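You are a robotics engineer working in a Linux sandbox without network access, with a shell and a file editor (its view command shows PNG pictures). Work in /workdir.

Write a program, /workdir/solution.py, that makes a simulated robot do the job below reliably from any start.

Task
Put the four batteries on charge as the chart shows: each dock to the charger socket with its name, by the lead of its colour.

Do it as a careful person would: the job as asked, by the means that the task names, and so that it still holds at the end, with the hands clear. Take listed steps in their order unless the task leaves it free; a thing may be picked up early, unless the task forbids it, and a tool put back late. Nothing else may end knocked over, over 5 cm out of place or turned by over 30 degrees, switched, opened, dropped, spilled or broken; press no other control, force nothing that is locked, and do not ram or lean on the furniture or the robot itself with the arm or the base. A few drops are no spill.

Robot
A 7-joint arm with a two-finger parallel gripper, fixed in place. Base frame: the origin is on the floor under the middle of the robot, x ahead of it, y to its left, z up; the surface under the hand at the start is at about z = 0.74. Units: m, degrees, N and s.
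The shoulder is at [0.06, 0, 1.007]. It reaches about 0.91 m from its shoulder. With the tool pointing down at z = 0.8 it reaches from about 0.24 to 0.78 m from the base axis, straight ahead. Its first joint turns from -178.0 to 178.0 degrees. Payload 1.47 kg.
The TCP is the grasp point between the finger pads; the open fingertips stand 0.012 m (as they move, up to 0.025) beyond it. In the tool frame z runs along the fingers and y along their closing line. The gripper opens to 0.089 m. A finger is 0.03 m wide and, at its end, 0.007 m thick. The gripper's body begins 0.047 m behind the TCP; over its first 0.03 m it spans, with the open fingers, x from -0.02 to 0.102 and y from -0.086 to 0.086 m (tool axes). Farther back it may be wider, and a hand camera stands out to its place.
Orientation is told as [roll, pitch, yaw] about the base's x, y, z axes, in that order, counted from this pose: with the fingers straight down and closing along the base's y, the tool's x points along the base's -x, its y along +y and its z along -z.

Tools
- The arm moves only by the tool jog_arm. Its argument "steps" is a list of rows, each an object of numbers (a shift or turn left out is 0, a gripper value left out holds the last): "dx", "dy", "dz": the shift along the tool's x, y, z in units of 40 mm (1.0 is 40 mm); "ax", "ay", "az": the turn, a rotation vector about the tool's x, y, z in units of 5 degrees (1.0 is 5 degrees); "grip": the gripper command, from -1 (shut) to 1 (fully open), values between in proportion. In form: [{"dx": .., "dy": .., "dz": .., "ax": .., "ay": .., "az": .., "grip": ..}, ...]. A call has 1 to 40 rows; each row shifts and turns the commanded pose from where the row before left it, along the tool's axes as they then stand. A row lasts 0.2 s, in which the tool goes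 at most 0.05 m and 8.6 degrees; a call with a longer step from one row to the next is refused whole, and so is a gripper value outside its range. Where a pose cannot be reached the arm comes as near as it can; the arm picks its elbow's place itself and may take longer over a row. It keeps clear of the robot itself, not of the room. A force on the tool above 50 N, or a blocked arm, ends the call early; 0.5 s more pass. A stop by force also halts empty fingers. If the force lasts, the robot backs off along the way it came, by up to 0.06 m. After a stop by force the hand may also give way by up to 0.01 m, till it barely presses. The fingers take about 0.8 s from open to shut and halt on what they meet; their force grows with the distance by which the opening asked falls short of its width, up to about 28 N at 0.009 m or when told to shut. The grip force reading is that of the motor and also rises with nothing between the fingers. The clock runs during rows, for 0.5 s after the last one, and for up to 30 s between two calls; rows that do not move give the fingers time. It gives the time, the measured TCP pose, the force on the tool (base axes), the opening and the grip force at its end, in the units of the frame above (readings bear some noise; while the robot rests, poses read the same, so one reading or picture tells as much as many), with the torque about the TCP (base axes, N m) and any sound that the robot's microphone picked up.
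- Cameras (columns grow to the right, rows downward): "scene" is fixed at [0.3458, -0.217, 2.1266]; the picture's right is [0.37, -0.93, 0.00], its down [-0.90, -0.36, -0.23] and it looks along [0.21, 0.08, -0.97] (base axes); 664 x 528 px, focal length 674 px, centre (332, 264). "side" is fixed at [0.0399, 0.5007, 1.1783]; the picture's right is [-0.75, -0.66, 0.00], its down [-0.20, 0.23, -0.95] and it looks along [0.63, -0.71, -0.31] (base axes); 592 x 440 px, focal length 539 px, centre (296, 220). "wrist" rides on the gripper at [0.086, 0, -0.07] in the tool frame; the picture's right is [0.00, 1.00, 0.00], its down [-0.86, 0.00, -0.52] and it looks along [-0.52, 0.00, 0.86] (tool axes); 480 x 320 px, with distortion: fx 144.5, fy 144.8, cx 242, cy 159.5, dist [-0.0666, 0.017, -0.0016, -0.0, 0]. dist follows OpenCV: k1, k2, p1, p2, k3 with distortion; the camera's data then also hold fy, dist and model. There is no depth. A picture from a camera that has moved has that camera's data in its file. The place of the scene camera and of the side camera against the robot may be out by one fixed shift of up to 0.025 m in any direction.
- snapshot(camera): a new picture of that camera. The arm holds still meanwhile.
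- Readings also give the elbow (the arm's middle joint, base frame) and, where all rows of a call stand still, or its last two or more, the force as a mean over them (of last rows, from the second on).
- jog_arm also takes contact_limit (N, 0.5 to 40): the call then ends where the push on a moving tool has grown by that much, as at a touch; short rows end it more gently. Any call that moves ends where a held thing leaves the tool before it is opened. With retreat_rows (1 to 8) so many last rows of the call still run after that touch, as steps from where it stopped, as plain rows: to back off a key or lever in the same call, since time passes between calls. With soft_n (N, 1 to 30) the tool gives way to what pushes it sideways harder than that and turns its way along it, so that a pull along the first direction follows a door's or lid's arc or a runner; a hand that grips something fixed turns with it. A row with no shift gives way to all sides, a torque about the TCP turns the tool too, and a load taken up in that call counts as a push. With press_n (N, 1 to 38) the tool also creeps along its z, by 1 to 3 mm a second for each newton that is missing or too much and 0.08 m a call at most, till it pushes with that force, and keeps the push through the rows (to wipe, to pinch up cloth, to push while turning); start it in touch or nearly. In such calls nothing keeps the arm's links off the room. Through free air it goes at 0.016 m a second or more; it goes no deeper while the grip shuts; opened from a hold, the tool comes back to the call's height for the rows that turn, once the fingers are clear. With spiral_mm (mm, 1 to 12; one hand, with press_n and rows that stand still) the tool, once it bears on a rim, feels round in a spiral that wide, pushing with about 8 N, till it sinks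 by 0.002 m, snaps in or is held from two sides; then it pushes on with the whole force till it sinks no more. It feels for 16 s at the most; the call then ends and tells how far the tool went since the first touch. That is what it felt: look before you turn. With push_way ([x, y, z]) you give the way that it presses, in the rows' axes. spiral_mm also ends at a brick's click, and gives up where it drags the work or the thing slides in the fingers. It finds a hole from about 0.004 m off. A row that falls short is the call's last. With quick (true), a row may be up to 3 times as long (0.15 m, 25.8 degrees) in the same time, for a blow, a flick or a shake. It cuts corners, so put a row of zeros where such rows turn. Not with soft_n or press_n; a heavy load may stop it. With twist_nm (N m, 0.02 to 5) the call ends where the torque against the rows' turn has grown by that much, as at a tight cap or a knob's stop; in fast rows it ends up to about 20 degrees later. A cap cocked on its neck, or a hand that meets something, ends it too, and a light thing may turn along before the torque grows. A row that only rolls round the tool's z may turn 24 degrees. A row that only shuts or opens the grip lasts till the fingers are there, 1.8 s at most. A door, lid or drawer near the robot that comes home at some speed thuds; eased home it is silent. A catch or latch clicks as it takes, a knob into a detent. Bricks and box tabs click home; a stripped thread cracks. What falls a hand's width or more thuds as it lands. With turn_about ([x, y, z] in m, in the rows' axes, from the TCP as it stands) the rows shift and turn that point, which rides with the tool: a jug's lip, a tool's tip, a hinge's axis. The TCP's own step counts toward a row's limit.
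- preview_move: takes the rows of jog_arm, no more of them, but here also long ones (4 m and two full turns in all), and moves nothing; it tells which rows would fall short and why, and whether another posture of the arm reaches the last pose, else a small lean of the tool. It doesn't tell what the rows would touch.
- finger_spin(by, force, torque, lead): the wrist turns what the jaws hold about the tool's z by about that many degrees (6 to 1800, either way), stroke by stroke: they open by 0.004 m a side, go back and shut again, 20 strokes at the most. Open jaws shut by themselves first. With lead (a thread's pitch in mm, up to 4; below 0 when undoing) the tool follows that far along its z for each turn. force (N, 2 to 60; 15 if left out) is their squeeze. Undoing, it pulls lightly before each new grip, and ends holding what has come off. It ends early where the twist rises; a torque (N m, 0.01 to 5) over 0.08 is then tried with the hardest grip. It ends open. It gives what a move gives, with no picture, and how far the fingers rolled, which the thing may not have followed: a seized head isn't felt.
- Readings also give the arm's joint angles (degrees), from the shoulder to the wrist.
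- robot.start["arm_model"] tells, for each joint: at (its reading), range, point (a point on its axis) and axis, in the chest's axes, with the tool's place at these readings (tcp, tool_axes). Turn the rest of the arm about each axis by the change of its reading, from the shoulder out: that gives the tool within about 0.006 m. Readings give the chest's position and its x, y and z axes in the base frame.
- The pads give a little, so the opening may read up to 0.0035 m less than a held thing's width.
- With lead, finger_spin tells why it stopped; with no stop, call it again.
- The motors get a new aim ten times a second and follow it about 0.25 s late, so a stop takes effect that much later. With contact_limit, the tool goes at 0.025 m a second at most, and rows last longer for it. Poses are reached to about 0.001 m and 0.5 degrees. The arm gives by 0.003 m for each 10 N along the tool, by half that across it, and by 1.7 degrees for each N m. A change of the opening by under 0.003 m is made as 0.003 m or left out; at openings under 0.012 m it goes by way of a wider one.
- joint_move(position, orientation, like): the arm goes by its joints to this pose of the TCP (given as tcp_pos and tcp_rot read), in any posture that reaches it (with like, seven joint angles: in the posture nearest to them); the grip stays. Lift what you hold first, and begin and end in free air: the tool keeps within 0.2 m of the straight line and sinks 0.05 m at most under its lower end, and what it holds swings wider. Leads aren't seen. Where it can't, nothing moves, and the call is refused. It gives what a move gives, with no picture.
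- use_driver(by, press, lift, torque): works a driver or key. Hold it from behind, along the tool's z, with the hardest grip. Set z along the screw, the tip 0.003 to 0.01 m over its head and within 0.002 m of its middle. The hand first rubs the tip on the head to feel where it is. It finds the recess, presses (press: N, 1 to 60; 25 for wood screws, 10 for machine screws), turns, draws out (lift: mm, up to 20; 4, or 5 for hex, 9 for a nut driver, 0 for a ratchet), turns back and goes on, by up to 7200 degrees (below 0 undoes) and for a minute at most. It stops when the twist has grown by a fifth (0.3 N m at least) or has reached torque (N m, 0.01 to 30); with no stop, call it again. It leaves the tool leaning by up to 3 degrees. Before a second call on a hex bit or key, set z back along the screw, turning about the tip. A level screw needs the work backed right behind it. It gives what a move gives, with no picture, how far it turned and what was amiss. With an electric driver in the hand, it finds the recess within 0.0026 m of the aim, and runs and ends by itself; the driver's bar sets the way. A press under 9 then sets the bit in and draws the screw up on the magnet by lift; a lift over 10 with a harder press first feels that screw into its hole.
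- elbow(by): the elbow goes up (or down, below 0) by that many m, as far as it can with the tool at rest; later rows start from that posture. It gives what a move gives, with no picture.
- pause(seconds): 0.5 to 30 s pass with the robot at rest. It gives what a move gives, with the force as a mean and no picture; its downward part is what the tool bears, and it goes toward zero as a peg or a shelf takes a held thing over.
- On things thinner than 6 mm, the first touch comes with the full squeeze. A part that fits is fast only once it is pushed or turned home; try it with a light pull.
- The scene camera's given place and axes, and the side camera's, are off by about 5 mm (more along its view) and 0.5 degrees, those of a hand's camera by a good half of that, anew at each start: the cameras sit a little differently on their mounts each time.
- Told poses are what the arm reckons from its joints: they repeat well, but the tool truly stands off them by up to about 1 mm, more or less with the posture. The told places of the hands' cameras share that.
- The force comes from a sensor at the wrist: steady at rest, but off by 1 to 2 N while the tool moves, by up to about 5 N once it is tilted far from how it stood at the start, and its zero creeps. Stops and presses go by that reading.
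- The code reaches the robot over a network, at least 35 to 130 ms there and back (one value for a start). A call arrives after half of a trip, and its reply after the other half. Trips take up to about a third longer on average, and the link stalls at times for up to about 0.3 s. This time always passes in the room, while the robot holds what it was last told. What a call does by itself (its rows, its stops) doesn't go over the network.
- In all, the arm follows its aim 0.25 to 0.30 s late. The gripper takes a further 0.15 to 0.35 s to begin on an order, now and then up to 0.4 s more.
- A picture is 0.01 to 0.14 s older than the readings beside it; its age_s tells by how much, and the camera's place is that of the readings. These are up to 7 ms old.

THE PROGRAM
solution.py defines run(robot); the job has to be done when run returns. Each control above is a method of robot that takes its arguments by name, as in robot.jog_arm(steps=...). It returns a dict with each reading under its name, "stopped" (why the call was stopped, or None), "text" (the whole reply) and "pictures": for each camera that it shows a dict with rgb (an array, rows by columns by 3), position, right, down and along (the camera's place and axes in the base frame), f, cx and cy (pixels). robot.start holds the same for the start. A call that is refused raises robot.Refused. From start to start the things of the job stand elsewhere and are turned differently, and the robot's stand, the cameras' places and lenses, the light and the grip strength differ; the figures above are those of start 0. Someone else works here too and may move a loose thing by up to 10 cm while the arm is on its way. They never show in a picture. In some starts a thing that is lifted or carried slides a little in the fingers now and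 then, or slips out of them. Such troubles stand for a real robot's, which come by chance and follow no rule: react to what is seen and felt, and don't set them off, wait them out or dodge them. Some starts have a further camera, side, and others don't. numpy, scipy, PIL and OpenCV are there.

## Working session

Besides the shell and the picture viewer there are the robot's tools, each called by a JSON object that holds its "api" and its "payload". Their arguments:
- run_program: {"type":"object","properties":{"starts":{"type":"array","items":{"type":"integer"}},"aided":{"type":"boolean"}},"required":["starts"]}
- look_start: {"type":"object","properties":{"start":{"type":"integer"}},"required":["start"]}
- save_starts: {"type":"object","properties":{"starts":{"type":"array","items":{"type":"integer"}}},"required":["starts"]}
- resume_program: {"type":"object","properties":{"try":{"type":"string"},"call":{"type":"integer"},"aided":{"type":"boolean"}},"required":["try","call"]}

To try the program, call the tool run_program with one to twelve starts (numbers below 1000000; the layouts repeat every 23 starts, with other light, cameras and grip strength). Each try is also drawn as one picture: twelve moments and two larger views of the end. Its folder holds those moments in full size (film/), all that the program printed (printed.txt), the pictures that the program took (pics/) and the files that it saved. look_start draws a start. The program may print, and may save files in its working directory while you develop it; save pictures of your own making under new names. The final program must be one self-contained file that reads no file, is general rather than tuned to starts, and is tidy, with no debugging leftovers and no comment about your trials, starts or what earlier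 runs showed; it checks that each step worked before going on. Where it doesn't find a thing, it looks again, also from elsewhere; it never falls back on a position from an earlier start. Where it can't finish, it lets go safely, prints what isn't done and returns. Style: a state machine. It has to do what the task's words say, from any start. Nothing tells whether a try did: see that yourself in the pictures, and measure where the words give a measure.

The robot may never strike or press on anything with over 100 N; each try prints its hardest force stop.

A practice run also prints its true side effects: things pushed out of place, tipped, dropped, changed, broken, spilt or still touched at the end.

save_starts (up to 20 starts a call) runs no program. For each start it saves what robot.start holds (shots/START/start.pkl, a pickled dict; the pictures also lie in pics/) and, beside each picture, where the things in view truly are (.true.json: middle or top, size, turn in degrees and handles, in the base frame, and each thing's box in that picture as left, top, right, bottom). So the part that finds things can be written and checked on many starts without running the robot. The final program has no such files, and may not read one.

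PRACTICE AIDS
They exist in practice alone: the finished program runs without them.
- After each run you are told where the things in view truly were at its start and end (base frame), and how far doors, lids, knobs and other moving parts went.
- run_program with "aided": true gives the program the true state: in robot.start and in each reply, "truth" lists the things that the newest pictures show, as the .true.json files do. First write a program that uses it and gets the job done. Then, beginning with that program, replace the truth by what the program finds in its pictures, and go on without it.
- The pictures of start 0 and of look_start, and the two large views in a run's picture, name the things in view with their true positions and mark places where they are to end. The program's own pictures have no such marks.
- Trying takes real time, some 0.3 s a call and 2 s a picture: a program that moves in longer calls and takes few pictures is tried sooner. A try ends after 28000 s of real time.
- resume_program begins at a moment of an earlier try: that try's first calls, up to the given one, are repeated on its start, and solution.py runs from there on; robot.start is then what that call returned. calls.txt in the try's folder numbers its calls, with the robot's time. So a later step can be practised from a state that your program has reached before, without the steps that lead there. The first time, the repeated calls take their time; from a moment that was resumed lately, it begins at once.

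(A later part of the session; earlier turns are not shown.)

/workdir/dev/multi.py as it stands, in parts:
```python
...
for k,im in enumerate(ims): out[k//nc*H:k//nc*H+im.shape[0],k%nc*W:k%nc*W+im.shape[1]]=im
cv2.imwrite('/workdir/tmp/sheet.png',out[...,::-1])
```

```bash
cd /workdir && python3 -c "
import pickle,numpy as np
np.set_printoptions(precision=4,suppress=True,linewidth=200)
for s in range(12):
    S=pickle.load(open(f'shots/{s}/start.pkl','rb'))
    print(s,[(k,p['f'],p['cx'],p['cy'],p['rgb'].shape[:2]) for k,p in S['pictures'].items()])
"; cat shots/7/pics/*wrist.json; echo; ls runs/006_start7 runs/006_start7/pics; cat runs/006_start7/pics/001*.json
```

```text
0 [('scene', 674.1, 332.0, 264.0, (528, 664)), ('wrist', 144.5, 242.0, 159.5, (320, 480)), ('side', 538.7, 296.0, 220.0, (440, 592))]
1 [('scene', 467.6, 332.0, 264.0, (528, 664)), ('wrist', 144.5, 242.0, 159.5, (320, 480)), ('side', 604.4, 296.0, 220.0, (440, 592))]
2 [('scene', 424.6, 332.0, 264.0, (528, 664)), ('wrist', 144.5, 242.0, 159.5, (320, 480)), ('side', 604.4, 296.0, 220.0, (440, 592))]
3 [('scene', 464.2, 332.0, 264.0, (528, 664)), ('wrist', 144.5, 242.0, 159.5, (320, 480)), ('side', 515.9, 296.0, 220.0, (440, 592))]
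4 [('scene', 417.0, 332.0, 264.0, (528, 664)), ('wrist', 144.5, 242.0, 159.5, (320, 480)), ('side', 604.4, 296.0, 220.0, (440, 592))]
5 [('scene', 403.1, 332.0, 264.0, (528, 664)), ('wrist', 144.5, 242.0, 159.5, (320, 480)), ('side', 527.9, 296.0, 220.0, (440, 592))]
6 [('scene', 455.2, 332.0, 264.0, (528, 664)), ('wrist', 144.5, 242.0, 159.5, (320, 480)), ('side', 604.4, 296.0, 220.0, (440, 592))]
7 [('scene', 420.3, 332.0, 264.0, (528, 664)), ('wrist', 144.5, 242.0, 159.5, (320, 480)), ('side', 590.9, 296.0, 220.0, (440, 592))]
8 [('scene', 468.6, 332.0, 264.0, (528, 664)), ('wrist', 144.5, 242.0, 159.5, (320, 480)), ('side', 519.1, 296.0, 220.0, (440, 592))]
9 [('scene', 463.1, 332.0, 264.0, (528, 664)), ('wrist', 144.5, 242.0, 159.5, (320, 480)), ('side', 515.7, 296.0, 220.0, (440, 592))]
10 [('scene', 422.3, 332.0, 264.0, (528, 664)), ('wrist', 144.5, 242.0, 159.5, (320, 480)), ('side', 604.4, 296.0, 220.0, (440, 592))]
11 [('scene', 441.2, 332.0, 264.0, (528, 664)), ('wrist', 144.5, 242.0, 159.5, (320, 480)), ('side', 510.8, 296.0, 220.0, (440, 592))]
{"position": [0.368, -0.139, 1.1803], "right": [-0.0009, 1.0, -0.0002], "down": [0.8552, 0.0008, 0.5184], "along": [0.5184, 0.0003, -0.8552], "f": 144.5, "cx": 242.0, "cy": 159.5, "fy": 144.8, "dist": [-0.0666, 0.017, -0.0016, -0.0, 0], "model": "radial", "age_s": 0.017}
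runs/006_start7:
calls.txt
film
film.png
log.pkl
pics
printed.txt
solution.py

runs/006_start7/pics:
000_scene.json
000_scene.png
000_side.json
000_side.png
000_wrist.json
000_wrist.png
004_wrist.json
004_wrist.png
006_wrist.json
006_wrist.png
008_wrist.json
008_wrist.png
011_wrist.json
011_wrist.png
014_wrist.json
014_wrist.png
017_wrist.json
017_wrist.png
019_wrist.json
019_wrist.png
021_wrist.json
021_wrist.png
023_wrist.json
023_wrist.png
026_wrist.json
026_wrist.png
028_wrist.json
028_wrist.png
030_scene.json
030_scene.pngcat: 'runs/006_start7/pics/001*.json': No such file or directory
```

```bash
mkdir -p /workdir/src && cd /workdir && cat > src/v0.py <<'EOF'
import pickle, numpy as np, cv2
from scipy.optimize import least_squares
from scipy.spatial.transform import Rotation
np.set_printoptions(precision=4,suppress=True,linewidth=200)
def rot(axis,deg): return Rotation.from_euler(axis,deg,degrees=True).as_matrix()
class View:
    def __init__(s,pic,p,R,w):
        s.pic=pic; s.p=p; s.R=R; s.w=w
        s.rgb=pic['rgb'].astype(np.float32)
        s.value=s.rgb.max(2)
        u,_,vt=np.linalg.svd(np.array([pic['right'],pic['down'],pic['along']]).T); s.A=u@vt
        s.C=np.array(pic['position'],float)
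    def project(s,X,lens):
        A=s.A@Rotation.from_rotvec(lens[3:6]).as_matrix()
        d=(X-s.C-s.A@lens[:3])@A
        z=np.maximum(d[...,2],1e-3)
        x,y=d[...,0]/z,d[...,1]/z
        k1,k2,p1,p2,k3=s.pic['dist']; r=x*x+y*y; g=1+r*(k1+lens[9]+r*(k2+lens[10]+r*k3))
        x,y=x*g+2*p1*x*y+p2*(r+2*x*x),y*g+p1*(r+2*y*y)+2*p2*x*y
        k=1+lens[6]
        return np.stack([s.pic['cx']+lens[7]+k*s.pic['f']*x,s.pic['cy']+lens[8]+k*s.pic['fy']*y],-1)
def sample(img,uv,border=np.nan):
    f=uv.reshape(-1,2); n=len(f); pad=-n%1000
    f=np.concatenate([f,np.zeros((pad,2))]).astype(np.float32).reshape(-1,1000,2)
    o=cv2.remap(img,f[...,0],f[...,1],cv2.INTER_LINEAR,borderMode=cv2.BORDER_CONSTANT,borderValue=(border,)*4)
    return o.reshape((-1,)+img.shape[2:])[:n].reshape(uv.shape[:-1]+img.shape[2:])
def load(run):
    L=pickle.load(open(run+'/log.pkl','rb'))
    return [View(l['pic'],l['p'],l['R'],l['w']) for l in L if l['cam']=='wrist'],L
def line(a,b,n,bright):
    a,b=np.array(a,float),np.array(b,float)
    return np.concatenate([np.linspace(a,b,n),np.tile((b-a)/np.linalg.norm(b-a),(n,1)),np.tile(bright,(n,1))],1)
def finger_edges(w,g):
    tip=g[0] if w>0.06 else g[1]
    out=[]
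    for s in (1,-1):
        y=w/2+g[2]
        out+=[line([g[3],s*(y+0.0025),tip],[g[3],s*(y+0.005),tip],3,[0,0,1]),
              line([0.010,s*y,tip],[-0.010,s*y,tip],5,[0,-s,0]),
              line([g[4],s*y,tip-0.005],[g[4],s*y,tip-0.028],5,[0,-s,0]),
              line([g[3],s*(y+g[5]),tip-0.003],[g[3],s*(y+g[5]),tip-0.011],3,[0,s,0])]
    return np.concatenate(out)
G0=np.array([0.012,0.0235,0,0.015,-0.015,0.007])
def normals(v,E,lens):
    uv=v.project(E[:,:3],lens)
    t=v.project(E[:,:3]+1e-4*E[:,3:6],lens)-uv; b=v.project(E[:,:3]+1e-4*E[:,6:9],lens)-uv
    n=np.stack([-t[:,1],t[:,0]],1); n/=np.linalg.norm(n,axis=1,keepdims=True)+1e-12
    return uv,n*np.sign((n*b).sum(1))[:,None]
def place(E,p,R): return np.concatenate([E[:,:3]@R.T+p,E[:,3:6]@R.T,E[:,6:]@R.T],1)
def find_edges(img,uv,n,reach,least=12):
    t=np.arange(-reach-2,reach+2.01,0.25)
    prof=sample(img,uv[:,None]+t[None,:,None]*n[:,None])
    ok=np.isfinite(prof).all(1); prof=np.nan_to_num(prof)
    k=np.linspace(-2,2,17); ker=k*np.exp(-k*k/2/0.8**2); ker/=ker[k>0].sum()
    g=np.lib.stride_tricks.sliding_window_view(prof,17,1)@ker
    i=g.argmax(1); ok&=(i>0)&(i<g.shape[1]-1)&(g.max(1)>least); i=np.clip(i,1,g.shape[1]-2)
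    r=np.arange(len(g)); a,b,c=g[r,i-1],g[r,i],g[r,i+1]
    off=-reach+0.25*(i+0.5*(a-c)/np.minimum(a-2*b+c,-1e-9))
    return uv+np.where(ok,off,0)[:,None]*n,ok
def coarse_fingers(v,g=G0):
    E=place(finger_edges(v.w,g),v.p,v.R); best=None
    img=cv2.GaussianBlur(np.minimum(v.value,np.median(v.value)*0.8),(0,0),0.8)
    d=np.stack(np.meshgrid(np.arange(-12,12.1),np.arange(-12,12.1)),-1).reshape(-1,1,2)
    for k in np.arange(-0.16,0.2,0.01):
        lens=np.zeros(11); lens[6]=k
        uv,n=normals(v,E,lens)
        sc=(sample(img,uv+d+1.5*n)-sample(img,uv+d-1.5*n)).mean(1); i=sc.argmax()
        if best is None or sc[i]>best[0]:
            lens[7:9]=d[i,0]; best=(sc[i],lens)
    return best
DOCKS=np.array([0.217,0.129,-0.129,-0.217]); PORTS=np.array([0.06,0.02,-0.02,-0.06])
def coarse_station(v,lens,table=0.74):
    step=0.003; vs=np.arange(-85,86)*step
    label=(np.abs(vs[:,None]-DOCKS).min(1)<0.038); panel=np.abs(vs)<0.083
    rows=[(0.0495,label|panel),(0.024,panel),(0.066,panel),(0.006,panel&False)]
    T=np.stack([r for _,r in rows],-1)[None].astype(np.float32)
    img=cv2.GaussianBlur(v.value,(0,0),0.7); best=None
    a,b=np.meshgrid(np.arange(0.45,0.9,0.002),np.arange(-0.6,0.6,step),indexing='ij')
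    for yaw in np.arange(-30,30.1,2):
        R=rot('z',yaw); P=np.stack([a,b,0*a+table],-1)@R.T
        M=np.stack([sample(img,v.project(P+[0,0,h],lens),40) for h,_ in rows],-1)
        sc=np.stack([cv2.matchTemplate(M.reshape(len(M),-1),T.reshape(1,-1),cv2.TM_CCOEFF_NORMED)[:,::4]])[0]
        i,j=np.unravel_index(sc.argmax(),sc.shape)
        if best is None or sc[i,j]>best[0]: best=(sc[i,j],np.array([*P[i,j+85],yaw]))
    return best
if __name__=='__main__':
    import time
    for s in range(12):
        V,L=load(f'runs/006_start{s}')
        t=time.time()
        sc,lens=coarse_fingers(V[0])
        sh=[t for t in L[0]['truth'] if 'shirt' in t['name']][0]['centre']
        print(s,round(sc),lens[6:9],coarse_station(V[0],lens),coarse_station(V[1],lens),round(sh[1]-0.364,3),sh[0],time.time()-t)
EOF
python3 src/v0.py
```

```text
0 62 [-0.02 -1.    1.  ] (np.float32(0.8409922), array([ 0.716, -0.093,  0.74 ,  0.   ])) (np.float32(0.8124592), array([ 0.716, -0.093,  0.74 ,  0.   ])) -0.09 0.557 1.625842809677124
1 47 [ 0.04 -2.   -3.  ] (np.float32(0.75234926), array([0.706, 0.009, 0.74 , 0.   ])) (np.float32(0.7520889), array([0.71 , 0.009, 0.74 , 0.   ])) 0.01 0.557 1.3800444602966309
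2 44 [0.04 0.   1.  ] (np.float32(0.82240677), array([ 0.714, -0.09 ,  0.74 ,  0.   ])) (np.float32(0.8177079), array([ 0.716, -0.09 ,  0.74 ,  0.   ])) -0.09 0.557 1.0994572639465332
3 53 [ 0.06  4.   -3.  ] (np.float32(0.7156859), array([ 0.706, -0.132,  0.74 ,  0.   ])) (np.float32(0.7044578), array([ 0.71 , -0.138,  0.74 ,  0.   ])) -0.14 0.557 1.0888888835906982
4 48 [0.05 1.   4.  ] (np.float32(0.7567888), array([ 0.714, -0.09 ,  0.74 ,  0.   ])) (np.float32(0.76470286), array([ 0.716, -0.09 ,  0.74 ,  0.   ])) -0.09 0.557 0.9950821399688721
5 48 [ 0.04  3.   -1.  ] (np.float32(0.7915018), array([ 0.712, -0.087,  0.74 ,  0.   ])) (np.float32(0.7504608), array([ 0.716, -0.09 ,  0.74 ,  0.   ])) -0.09 0.557 0.9658775329589844
6 50 [ 0. -1. -3.] (np.float32(0.7560205), array([ 0.71, -0.09,  0.74,  0.  ])) (np.float32(0.73240346), array([ 0.714, -0.09 ,  0.74 ,  0.   ])) -0.09 0.557 1.3231348991394043
7 55 [ 0.09 -1.   -5.  ] (np.float32(0.6098311), array([ 0.702, -0.09 ,  0.74 ,  0.   ])) (np.float32(0.6315103), array([ 0.712, -0.09 ,  0.74 ,  0.   ])) -0.09 0.557 0.9748234748840332
8 51 [ 0.02 -2.   -2.  ] (np.float32(0.79824317), array([ 0.714, -0.093,  0.74 ,  0.   ])) (np.float32(0.7672872), array([ 0.716, -0.093,  0.74 ,  0.   ])) -0.09 0.557 1.0246789455413818
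9 60 [ 0.07 -3.   -6.  ] (np.float32(0.6750398), array([0.702, 0.009, 0.74 , 0.   ])) (np.float32(0.6965192), array([0.71 , 0.012, 0.74 , 0.   ])) 0.01 0.557 1.0094661712646484
10 57 [-0.02  0.   -2.  ] (np.float32(0.80766594), array([ 0.718, -0.09 ,  0.74 ,  0.   ])) (np.float32(0.7704636), array([ 0.718, -0.09 ,  0.74 ,  0.   ])) -0.09 0.557 1.4897558689117432
11 60 [-0.03 -1.   -1.  ] (np.float32(0.8243593), array([ 0.72 , -0.093,  0.74 ,  0.   ])) (np.float32(0.7848004), array([ 0.716, -0.09 ,  0.74 ,  0.   ])) -0.09 0.557 1.4288833141326904
```

```bash
cd /workdir && cat > src/t1.py <<'EOF'
import sys; sys.path.insert(0,'src')
from v0 import *
# model: label half width, label z0,z1, panel half, panel z0, z1, socket z, dock v x4, port v x4, dock dx
M0=np.array([0.038,0.0425,0.0565,0.083,0.012,0.077,0.036,*DOCKS,*PORTS,0.0])
def face_edges(m):
    out=[]; dx=m[15]
    for c in m[7:11]:
        for s in (1,-1):
            out.append(line([dx,c+s*m[0],m[1]+0.004],[dx,c+s*m[0],m[2]-0.004],2,[0,-s,0]))
        out.append(line([dx,c-0.034,m[1]],[dx,c+0.034,m[1]],5,[0,0,1]))
    for s in (1,-1): out.append(line([0,s*m[3],0.02],[0,s*m[3],0.06],4,[0,-s,0]))
    out.append(line([0,-0.075,m[4]],[0,0.075,m[4]],6,[0,0,1]))
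    return np.concatenate(out)
def ports(m): return np.stack([np.zeros(4),m[11:15],np.full(4,m[6])],1)
def world(st,E):
    R=rot('z',st[3])
    return place(E,st[:3],R) if E.shape[1]==9 else E@R.T+st[:3]
def find_dots(v,lens,st,m,reach):
    out=[];ok=[]
    g=np.arange(-0.009,0.00901,0.0004); Y,Z=np.meshgrid(g,g)
    for c in ports(m):
        c=c.copy(); good=True
        for it in range(3):
            P=world(st,np.stack([0*Y,c[1]+Y,c[2]+Z],-1).reshape(-1,3))
            im=sample(v.value,v.project(P,lens)).reshape(Y.shape)
            if not np.isfinite(im).all(): good=False;break
            r=np.hypot(Y,Z); bg=np.median(im[(r>0.007)&(r<0.009)])
            d=np.maximum(bg-im,0)*(r<0.0075); 
            if d.max()<0.2*bg: good=False;break
            w=np.maximum(d-0.3*d.max(),0)
            c[1]+=(w*Y).sum()/w.sum(); c[2]+=(w*Z).sum()/w.sum()
        out.append(v.project(world(st,c[None])[0],lens)); ok.append(good)
    return np.array(out),np.array(ok)
def measure(V,lens,st,m,g,reach):
    obs=[]
    for v in V:
        E=place(finger_edges(v.w,g),v.p,v.R); uv,n=normals(v,E,lens); f=(*find_edges(v.value,uv,n,min(reach,2)),n)
        E=world(st,face_edges(m)); uv,n=normals(v,E,lens); e=(*find_edges(v.value,uv,n,reach),n)
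        vis=uv[:,1]<165; e[1][~vis]=False
        obs.append((f,e,find_dots(v,lens,st,m,reach)))
    return obs
def resid(V,obs,lens,st,m,g):
    r=[[],[],[]]
    FE=world(st,face_edges(m))[:,:3]; PO=world(st,ports(m))
    for v,(f,e,d) in zip(V,obs):
        r[0].append(((v.project(place(finger_edges(v.w,g),v.p,v.R)[:,:3],lens)-f[0])*f[2]).sum(1)[f[1]])
        r[1].append(((v.project(FE,lens)-e[0])*e[2]).sum(1)[e[1]])
        r[2].append((v.project(PO,lens)-d[0])[d[1]].ravel())
    return [np.concatenate(x) for x in r]
SIG=np.array([0.003]*3+[0.01]*3+[0.1,5,5,0.03,0.01])
def fit(V,m,g,sig=SIG):
    sc,lens=coarse_fingers(V[0],g); st=coarse_station(V[1],lens)[1]
    for reach in (4,3,2,1.5):
        obs=measure(V,lens,st,m,g,reach)
        def f(x):
            s=x[11:].copy(); a,b,c=resid(V,obs,x[:11],s,m,g)
            return np.concatenate([a/0.8,b/0.5,c/0.25,x[:11]/sig,[(s[2]-0.74)/0.001]])
        s=least_squares(f,np.r_[lens,st],x_scale=np.r_[SIG,0.003,0.003,0.003,1],loss='soft_l1')
        lens,st=s.x[:11],s.x[11:]
    return lens,st,obs
if __name__=='__main__':
    out=[]
    for s in range(12):
        V,L=load(f'runs/006_start{s}')
        lens,st,obs=fit(V,M0,G0)
        print(s,lens[:3]*1000,np.degrees(lens[3:6]),lens[6:],st,[(len(x),round(float(np.median(np.abs(x))),2)) for x in resid(V,obs,lens,st,M0,G0)])
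        out.append((lens,st,obs))
    pickle.dump(out,open('tmp/fit1.pkl','wb'))
EOF
time python3 src/t1.py
```

```text
0 [-0.4376  0.2221 -5.5338] [ 1.0839 -0.1058 -0.2311] [ 0.0108 -0.9909 -1.9719  0.      0.0011] [ 0.7149 -0.0902  0.7392 -0.0124] [(333, 0.39), (282, 0.29), (62, 0.21)]
1 [1.8604 2.1574 2.1065] [ 0.8031 -0.2859  0.2308] [ 0.0048 -0.7734 -1.6682 -0.0029  0.0024] [ 0.715   0.0105  0.7388 -0.0031] [(306, 0.41), (237, 0.38), (52, 0.16)]
2 [-0.387  -1.1731  4.7934] [ 0.0179 -0.1872 -0.0159] [-0.0041 -0.6617 -1.1313  0.0003  0.0009] [ 0.7143 -0.0897  0.7385 -0.0463] [(336, 0.44), (258, 0.32), (58, 0.31)]
3 [-2.3912  3.126   3.178 ] [ 1.0712 -0.1699  0.3696] [ 0.0119 -0.5159 -1.7976 -0.0038  0.002 ] [ 0.7153 -0.1406  0.7398 -0.1315] [(333, 0.31), (257, 0.38), (60, 0.21)]
4 [-1.4363 -2.5378  3.7782] [ 1.0836 -0.1317 -0.0525] [ 0.0039 -0.7197 -2.0988  0.0011  0.0006] [ 0.7153 -0.09    0.74    0.0086] [(347, 0.37), (273, 0.36), (68, 0.15)]
5 [-2.2542  0.7628  2.2028] [ 0.307  -0.0073 -0.13  ] [ 0.0102 -0.2229 -1.3008 -0.004   0.003 ] [ 0.7153 -0.09    0.7398 -0.1156] [(307, 0.4), (236, 0.3), (54, 0.26)]
6 [ 0.6672  3.5376 -2.0731] [ 0.9183 -0.0416  0.0238] [ 0.002  -0.6017 -1.4894 -0.0001  0.0009] [ 0.7149 -0.0899  0.7391 -0.0371] [(339, 0.51), (265, 0.35), (54, 0.13)]
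7 [-0.3199  2.5658  6.9905] [0.2729 0.3319 0.1237] [ 0.0072 -0.6465 -2.2722  0.0033  0.0001] [ 0.715  -0.0894  0.7399  0.1208] [(315, 0.4), (243, 0.32), (64, 0.22)]
8 [1.6583 1.1948 1.5844] [-0.1701 -0.4236 -0.1676] [-0.001  -0.7262 -0.9536  0.0043 -0.0004] [ 0.7149 -0.0893  0.7384  0.0683] [(340, 0.3), (276, 0.33), (56, 0.26)]
9 [0.9525 4.2607 5.8931] [0.6647 0.3907 0.097 ] [ 0.0079 -0.1896 -2.0132  0.0045 -0.001 ] [0.7155 0.0122 0.7398 0.3129] [(311, 0.34), (233, 0.36), (56, 0.17)]
10 [-0.8351  1.463  -3.9262] [0.1309 0.2662 0.0119] [ 0.0073 -0.6145 -0.9219 -0.0068  0.003 ] [ 0.7159 -0.0906  0.7399 -0.0583] [(375, 0.29), (284, 0.35), (64, 0.28)]
11 [ 0.2018 -0.4079 -4.4253] [-0.1729 -0.1654  0.1725] [ 0.0004 -1.0234 -0.8779  0.0026  0.0013] [ 0.7149 -0.0904  0.7379 -0.0952] [(338, 0.37), (283, 0.42), (66, 0.38)]
real	0m27.132s
user	0m41.904s
sys	0m0.404s
```

```bash
cd /workdir && cat > src/t2.py <<'EOF'
import sys; sys.path.insert(0,'src')
from t1 import *
from scipy.sparse import lil_matrix
D=[load(f'runs/006_start{s}')[0] for s in range(12)]
F=pickle.load(open('tmp/fit1.pkl','rb'))
m=M0.copy(); g=G0.copy(); shared=np.array([0,-0.5,-0.5,0,0.]); per=np.array([np.r_[l[:6],st] for l,st,_ in F]); obs=[o for *_,o in F]
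nG=len(m)+len(g)+5
def split(x): return x[:16],x[16:22],x[22:27],x[27:].reshape(12,10)
def block(x,k):
    m,g,sh,per=split(x)
    a,b,c=resid(D[k],obs[k],np.r_[per[k,:6],sh],per[k,6:],m,g)
    return np.concatenate([a/0.6,b/0.4,c/0.2,per[k,:6]/SIG[:6],[(per[k,8]-0.74)/0.0003]])
def f(x):
    m,g,sh,per=split(x)
    return np.concatenate([block(x,k) for k in range(12)]+[(m-M0)/0.005,[m[11:15].mean()/1e-5],(g-G0)/0.003,(sh-[0,-.5,-.5,0,0])/[0.01,1,1,0.003,0.001]])
x=np.r_[m,g,shared,per.ravel()]
for it in range(2):
    n=[len(block(x,k)) for k in range(12)]; S=lil_matrix((len(f(x)),len(x)),dtype=int); S[:,:27]=1
    o=0
    for k in range(12): S[o:o+n[k],27+10*k:37+10*k]=1; o+=n[k]
    sc=np.r_[[0.001]*22,0.003,0.3,0.3,0.003,0.001,np.tile([0.001]*3+[0.003]*3+[0.001]*3+[0.2],12)]
    s=least_squares(f,x,x_scale=sc,loss='soft_l1',jac_sparsity=S,max_nfev=15,tr_options=dict(atol=1e-10,btol=1e-10,maxiter=1000)); x=s.x
    m,g,sh,per=split(x)
    print(m,g,sh,sep='\n')
    obs=[measure(D[k],np.r_[per[k,:6],sh],per[k,6:],m,g,1.5) for k in range(12)]
for k in range(12): print(k,per[k,:3]*1000,np.degrees(per[k,3:6]),per[k,6:],[(len(x),round(float(np.median(np.abs(x))),2)) for x in resid(D[k],obs[k],np.r_[per[k,:6],sh],per[k,6:],m,g)])
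pickle.dump((m,g,sh,per),open('tmp/fit2.pkl','wb'))
EOF
time OMP_NUM_THREADS=1 python3 src/t2.py
```

```text
[ 0.0376  0.0427  0.0605  0.0833  0.013   0.077   0.0354  0.2168  0.1292 -0.1291 -0.2171  0.06    0.02   -0.02   -0.06    0.0003]
[ 0.0116  0.0241  0.0001  0.0156 -0.0139  0.0071]
[-0.0016 -0.5439 -0.6678  0.0014 -0.0001]
[ 0.0374  0.0429  0.0649  0.0833  0.0132  0.077   0.0353  0.2167  0.1291 -0.1291 -0.2173  0.06    0.02   -0.02   -0.06    0.0001]
[ 0.0116  0.0241  0.0001  0.0157 -0.0138  0.0071]
[-0.0038 -0.4821 -0.5537  0.0019 -0.0004]
0 [-0.1612 -0.9659 -4.6117] [ 0.2858 -0.0426 -0.1978] [ 0.7153 -0.0902  0.7396 -0.0038] [(333, 0.3), (267, 0.2), (62, 0.1)]
1 [2.0561 1.3692 1.9219] [ 0.3048 -0.2572  0.2542] [0.7155 0.0105 0.7397 0.0067] [(308, 0.4), (224, 0.31), (52, 0.09)]
2 [-0.3504 -1.7285  3.7052] [-0.096  -0.1405  0.0032] [ 0.7151 -0.0898  0.7397 -0.0208] [(337, 0.39), (247, 0.27), (60, 0.17)]
3 [-2.3546  1.9311  3.8978] [ 0.378  -0.1782  0.3402] [ 0.7158 -0.1406  0.7401 -0.1367] [(332, 0.26), (238, 0.27), (60, 0.15)]
4 [-1.3681 -3.322   3.9342] [ 0.4344 -0.0584 -0.0119] [ 0.7158 -0.0902  0.7405  0.0174] [(346, 0.29), (250, 0.24), (68, 0.1)]
5 [-2.6082 -0.403   2.8119] [-0.2047  0.0654 -0.1593] [ 0.7159 -0.0902  0.7402 -0.0415] [(307, 0.38), (228, 0.25), (54, 0.22)]
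6 [ 0.5745  2.6882 -2.4417] [0.4578 0.0487 0.0285] [ 0.7154 -0.09    0.7398 -0.0022] [(345, 0.39), (242, 0.26), (56, 0.09)]
7 [-0.1209  1.7838  7.3315] [-0.3954  0.2896  0.1813] [ 0.7158 -0.0894  0.7407  0.0095] [(320, 0.3), (245, 0.25), (64, 0.08)]
8 [1.7468 0.3046 0.9877] [-0.3913 -0.3555 -0.1193] [ 0.7155 -0.0894  0.7398  0.0705] [(340, 0.25), (255, 0.25), (56, 0.1)]
9 [0.909  3.1513 6.4639] [-0.1091  0.3021  0.0991] [0.716  0.0122 0.7402 0.2313] [(313, 0.29), (226, 0.25), (56, 0.18)]
10 [-0.6186  0.5072 -3.8556] [-0.111   0.2287  0.0026] [ 0.7165 -0.0904  0.7407 -0.0773] [(373, 0.26), (276, 0.31), (64, 0.19)]
11 [ 0.6032 -1.2198 -4.9756] [-0.3444 -0.1379  0.1739] [ 0.7156 -0.0902  0.7396 -0.0459] [(342, 0.35), (263, 0.35), (68, 0.31)]
real	0m42.540s
user	0m41.495s
sys	0m0.500s
```

```bash
cd /workdir && python3 -c "
import pickle,numpy as np
np.set_printoptions(precision=3,suppress=True,linewidth=200)
S=pickle.load(open('shots/0/start.pkl','rb'))
print(S.keys()); print(S['arm_model'])
for s in range(23):
    S=pickle.load(open(f'shots/{s}/start.pkl','rb'))
    print(s,S['tcp_pos'],S['tcp_rot'],S['joint angles'],S['elbow'],S['chest position'])
"; head -c 1500 runs/006_start9/calls.txt
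```

```text
dict_keys(['stopped', 'text', 'time', 'tcp_pos', 'tcp_rot', 'contact_force', 'torque', 'width', 'finger_force', 'joint angles', 'elbow', 'chest position', 'chest axes', 'pictures', 'arm_model'])
{'at': [79.1, -53.97, -43.36, 123.87, -34.21, 99.27, -136.11], 'range': [[-175.0, 175.0], [-116.0, 118.0], [-175.0, 175.0], [-3.0, 181.0], [-175.0, 175.0], [-95.0, 178.0], [-175.0, 175.0]], 'point': [[0.06, 0.0, 0.0], [0.06, 0.0, 0.0], [0.0152, -0.2327, 0.1724], [0.0549, -0.2174, 0.2032], [0.3215, -0.0219, 0.3214], [0.3215, -0.0219, 0.3214], [0.3763, 0.0307, 0.2243]], 'axis': [[0.0, 0.0, 1.0], [-0.982, 0.189, 0.0], [-0.1529, -0.7941, 0.5883], [-0.6375, 0.5341, 0.5553], [0.7122, 0.6834, 0.1604], [-0.6924, 0.7215, 0.0004], [-0.0008, -0.0002, -1.0]], 'slides': [False, False, False, False, False, False, False], 'tcp': [0.3762, 0.0307, 0.0745], 'tool_axes': [[-1.0, 0.0011, 0.0008], [0.0011, 1.0, -0.0002], [-0.0008, -0.0002, -1.0]]}
0 [0.3763, 0.031, 1.0814] [0.0, 0.0, 0.0] [79.1, -54.0, -43.4, 123.9, -34.2, 99.3, -136.1] [0.0549, -0.217, 1.2101] [-0.0001, 0.0, 1.007]
1 [0.2634, -0.1824, 1.0943] [0.0, 0.0, 0.1] [-47.6, -39.6, 3.7, 130.0, 2.4, 89.6, 135.2] [-0.036, 0.1101, 1.266] [0.0, -0.0001, 1.0069]
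2 [0.4454, 0.2756, 1.0195] [0.0, 0.0, 0.1] [35.3, -0.8, 0.2, 109.2, 0.0, 71.6, -144.5] [0.099, 0.028, 1.301] [0.0001, 0.0003, 1.0071]
3 [0.3525, -0.3001, 1.1162] [0.0, 0.0, 0.0] [-19.9, -11.8, -22.5, 103.9, -4.5, 87.0, 138.2] [0.0409, -0.015, 1.3039] [0.0001, 0.0, 1.007]
4 [0.442, 0.2995, 1.0261] [0.0, 0.0, 0.0] [35.8, 1.3, 2.3, 105.7, 0.0, 73.0, -141.9] [0.1069, 0.0358, 1.299] [-0.0001, -0.0, 1.0069]
5 [0.3877, -0.1227, 1.0838] [0.0, 0.0, 0.0] [-92.2, -45.2, 46.9, 119.5, 31.3, 94.2, 127.3] [0.1048, 0.181, 1.239] [0.0, 0.0, 1.007]
6 [0.376, -0.1099, 1.0685] [0.0, 0.1, 0.0] [-83.3, -44.6, 43.2, 124.8, 28.7, 90.9, 130.9] [0.075, 0.1811, 1.2419] [0.0001, 0.0, 1.0071]
7 [0.4525, -0.1396, 1.1106] [0.0, 0.0, 0.1] [-46.2, -12.5, 23.0, 105.4, 4.9, 86.1, 156.0] [0.0641, 0.0259, 1.304] [-0.0, 0.0001, 1.0068]
8 [0.4191, 0.1304, 1.0229] [0.0, 0.0, 0.0] [91.3, -39.0, -55.0, 124.6, -31.5, 81.7, -131.6] [0.1069, -0.1601, 1.2541] [0.0, -0.0, 1.007]
9 [0.3787, -0.1069, 1.0665] [0.0, 0.0, 0.2] [-103.6, -61.2, 48.3, 122.7, 42.3, 103.3, 116.5] [0.1542, 0.224, 1.1789] [-0.0001, -0.0001, 1.007]
10 [0.3749, 0.2729, 1.0723] [0.1, -0.1, 0.1] [44.3, -12.3, -3.0, 112.7, -0.6, 79.4, -138.6] [0.054, -0.0099, 1.3039] [0.0002, 0.0001, 1.007]
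11 [0.2671, -0.2871, 1.107] [-0.3, -0.2, 0.1] [-53.3, -23.7, -0.7, 117.1, -0.3, 86.3, 126.0] [0.018, 0.0561, 1.2959] [-0.0, 0.0, 1.0069]
12 [0.4412, 0.1402, 1.0168] [0.0, 0.0, 0.0] [88.1, -28.6, -56.7, 122.0, -24.4, 76.0, -138.8] [0.1, -0.1158, 1.2781] [-0.0, -0.0002, 1.007]
13 [0.4474, -0.0849, 1.0462] [0.0, 0.1, 0.0] [-32.4, -16.8, 17.4, 120.3, 5.1, 76.0, 163.0] [0.037, 0.0329, 1.3019] [-0.0, 0.0, 1.007]
14 [0.4211, -0.0246, 1.1086] [0.3, 0.1, 0.0] [-88.9, -50.5, 49.9, 112.0, 37.4, 103.1, 137.8] [0.0959, 0.2051, 1.2199] [-0.0001, 0.0, 1.0069]
15 [0.377, 0.1055, 1.1253] [0.0, -0.1, 0.1] [71.7, -35.9, -35.2, 115.3, -19.9, 94.9, -139.9] [0.0459, -0.139, 1.2699] [-0.0001, 0.0, 1.0072]
16 [0.4973, 0.0707, 1.0257] [0.0, 0.0, 0.0] [95.2, -31.2, -70.5, 113.1, -29.7, 79.8, -146.5] [0.122, -0.1321, 1.267] [0.0, -0.0, 1.007]
17 [0.4168, 0.1891, 1.0602] [-0.1, -0.1, 0.1] [69.5, -18.6, -35.4, 116.7, -11.0, 78.8, -142.3] [0.07, -0.0601, 1.2978] [-0.0004, -0.0, 1.007]
18 [0.2242, -0.229, 1.108] [0.0, 0.0, 0.0] [-54.3, -37.2, -0.1, 126.3, 0.0, 90.9, 125.6] [-0.0192, 0.11, 1.2719] [0.0001, -0.0, 1.0068]
19 [0.3729, 0.1631, 1.0491] [-0.1, 0.0, 0.0] [63.9, -28.8, -28.8, 126.8, -13.8, 79.3, -139.1] [0.0379, -0.102, 1.286] [-0.0, 0.0001, 1.007]
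20 [0.1893, -0.2587, 1.0602] [0.0, -0.1, 0.0] [-62.1, -37.4, -1.0, 134.4, -0.5, 83.0, 117.1] [-0.005, 0.12, 1.2721] [0.0, -0.0001, 1.0071]
21 [0.3831, 0.0803, 1.0874] [0.0, 0.0, 0.0] [81.1, -45.7, -43.0, 121.5, -29.3, 94.7, -134.6] [0.067, -0.1861, 1.239] [-0.0001, -0.0002, 1.0068]
22 [0.1949, -0.2545, 1.099] [0.0, 0.0, 0.1] [-61.2, -36.5, -0.6, 127.4, -0.4, 89.0, 118.3] [-0.004, 0.115, 1.2741] [-0.0002, -0.0001, 1.007]
1 3.2 s jog_arm
2 6.9 s jog_arm
3 7.0 s snapshot
4 8.8 s jog_arm
5 8.9 s snapshot
6 10.5 s jog_arm
7 10.7 s snapshot
8 13.1 s jog_arm
9 13.2 s snapshot
10 15.3 s jog_arm
11 16.9 s jog_arm
12 17.1 s snapshot
13 18.6 s jog_arm
14 18.8 s snapshot
15 20.6 s jog_arm
16 20.7 s snapshot
17 22.5 s jog_arm
18 22.6 s snapshot
19 24.1 s jog_arm
20 24.2 s snapshot
21 25.6 s jog_arm
22 25.8 s snapshot
23 27.0 s jog_arm
24 27.1 s snapshot
```

View /workdir/runs/006_start9/film.png

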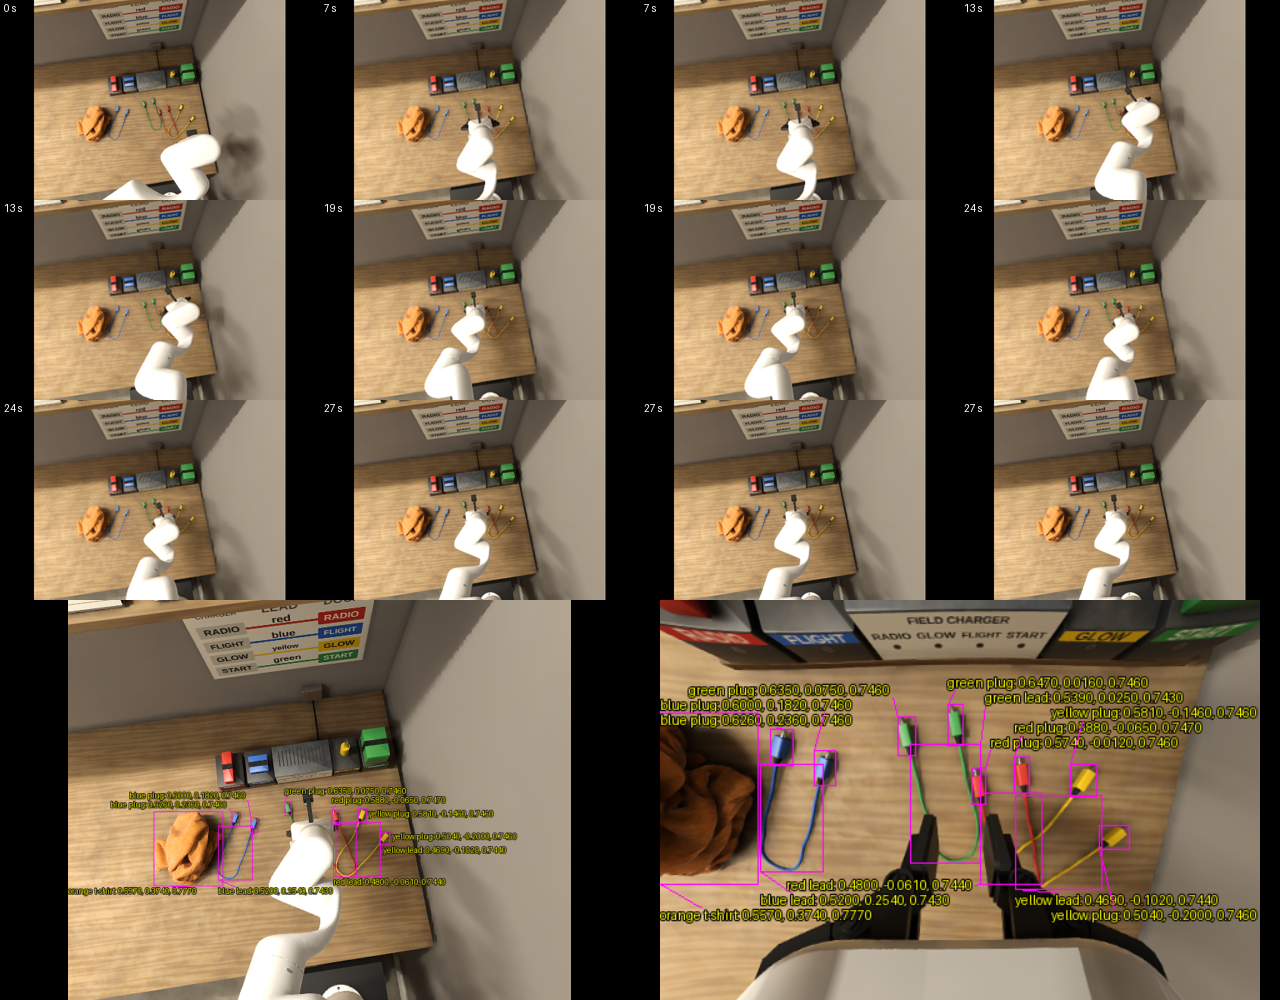

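```bash
cd /workdir && cat > src/t3.py <<'EOF'
import sys; sys.path.insert(0,'src')
from v0 import *
m,g,sh,per=pickle.load(open('tmp/fit2.pkl','rb'))
out=np.zeros((700,1400,3),np.uint8)+40
for s in range(12):
    V,L=load(f'runs/006_start{s}'); lens=np.r_[per[s,:6],sh]
    a={t['name']+str(i):t['centre'] for i,t in enumerate(L[0]['truth'])}; b={t['name']+str(i):t['centre'] for i,t in enumerate(L[-1]['truth'])}
    mv=[(k,a[k],b[k]) for k in a if k in b and np.linalg.norm(np.subtract(a[k],b[k]))>0.003]
    if mv: print(s,mv)
    for v in V:
        im=cv2.GaussianBlur(v.rgb,(0,0),0.7)
        X=np.stack(np.meshgrid(np.arange(0.45,0.69,0.005),per[s,7]+np.arange(-0.25,0.25,0.005),[0.74]),-1).reshape(-1,3)
        w=sample(im,v.project(X,lens)); w=w[np.isfinite(w[:,0])]; w=w[(w.max(1)>50)&(w[:,0]>w[:,2]*1.15)]; wood=np.median(w,0)
        if v is V[0]: print(s,wood)
        l=np.log((im[::3,::3]+6)/(wood+6)).reshape(-1,3); c=im[::3,::3].reshape(-1,3); k=c.max(1)>45
        l=l[k];c=c[k]
        x=np.clip(350+(l[:,0]-l[:,1])*200,0,699).astype(int); y=np.clip(350-(l[:,2]-l[:,1])*200,0,699).astype(int)
        out[y,x]=np.clip(c*1.3,0,255)
        if v is V[7]:
            l=np.log((im+6)/(wood+6)).reshape(-1,3); c=im.reshape(-1,3); k=c.max(1)>45;l=l[k];c=c[k]
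            x=np.clip(350+(l[:,0]-l[:,1])*200,0,699).astype(int); y=np.clip(350-(l[:,2]-l[:,1])*200,0,699).astype(int)
            out[y,x+700]=np.clip(c*1.3,0,255)
for o in (0,700):
    for t in np.arange(-1.5,1.6,0.5):
        cv2.line(out,(int(o+350+t*200),345),(int(o+350+t*200),355),(255,255,255)); cv2.line(out,(o+345,int(350+t*200)),(o+355,int(350+t*200)),(255,255,255))
cv2.imwrite('tmp/sheet.png',out[...,::-1])
EOF
OMP_NUM_THREADS=1 python3 src/t3.py
```

```text
0 [136.2006 105.9781  70.4071]
1 [127.573  108.8292  81.2031]
2 [98.8544 83.1352 59.9314]
3 [130.2503 106.5392  69.2056]
4 [129.993  108.1047  76.6748]
5 [106.4699  88.8959  63.8212]
6 [120.8876  96.6732  67.2552]
7 [129.5913 100.5025  62.4111]
8 [111.1958  84.3373  55.6089]
9 [160.144  127.5614  83.8821]
10 [133.9928 103.9953  70.1708]
11 [136.2872 117.2058  84.3792]
```

View /workdir/tmp/sheet.png

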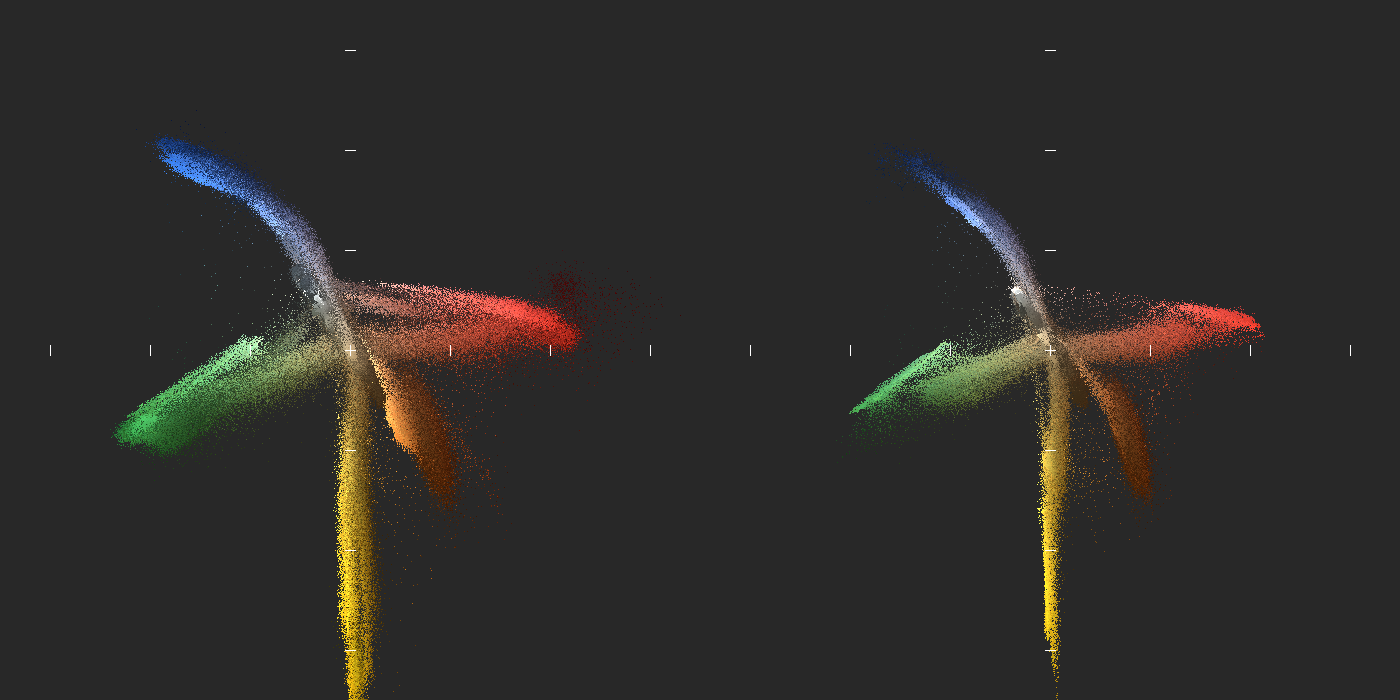

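```bash
cd /workdir && cat > src/t4.py <<'EOF'
import sys,json,glob; sys.path.insert(0,'src')
from t1 import *
m,g,sh,per=pickle.load(open('tmp/fit2.pkl','rb'))
ims=[]
for s in (0,1,4,6,7,11):
    V,L=load(f'runs/006_start{s}'); lens=np.r_[per[s,:6],sh]
    row=[]
    for k,(a,b) in zip((6,5,4),((0.265,0.087),(0.087,-0.087),(-0.087,-0.265))):
        Y,Z=np.meshgrid(np.arange(a,b,-0.0004),np.arange(0.08,0.01,-0.0004))
        P=world(per[s,6:],np.stack([0*Y,Y,Z],-1).reshape(-1,3))
        row.append(sample(V[k].rgb,V[k].project(P,lens),0).reshape(*Y.shape,3))
    ims.append(np.hstack(row))
cv2.imwrite('tmp/sheet.png',np.clip(np.vstack(ims)*1.6,0,255)[...,::-1].astype(np.uint8))
z=[]
for f in glob.glob('shots/*/pics/*scene.true.json'):
    T=json.load(open(f)); T=T if isinstance(T,list) else T.get('things',T)
    z+=[t['foot_top_z'][0] for t in T if 'foot_top_z' in t]
print(np.unique(z,return_counts=True))
EOF
OMP_NUM_THREADS=1 python3 src/t4.py
```

```text
(array([0.74]), array([256]))
```

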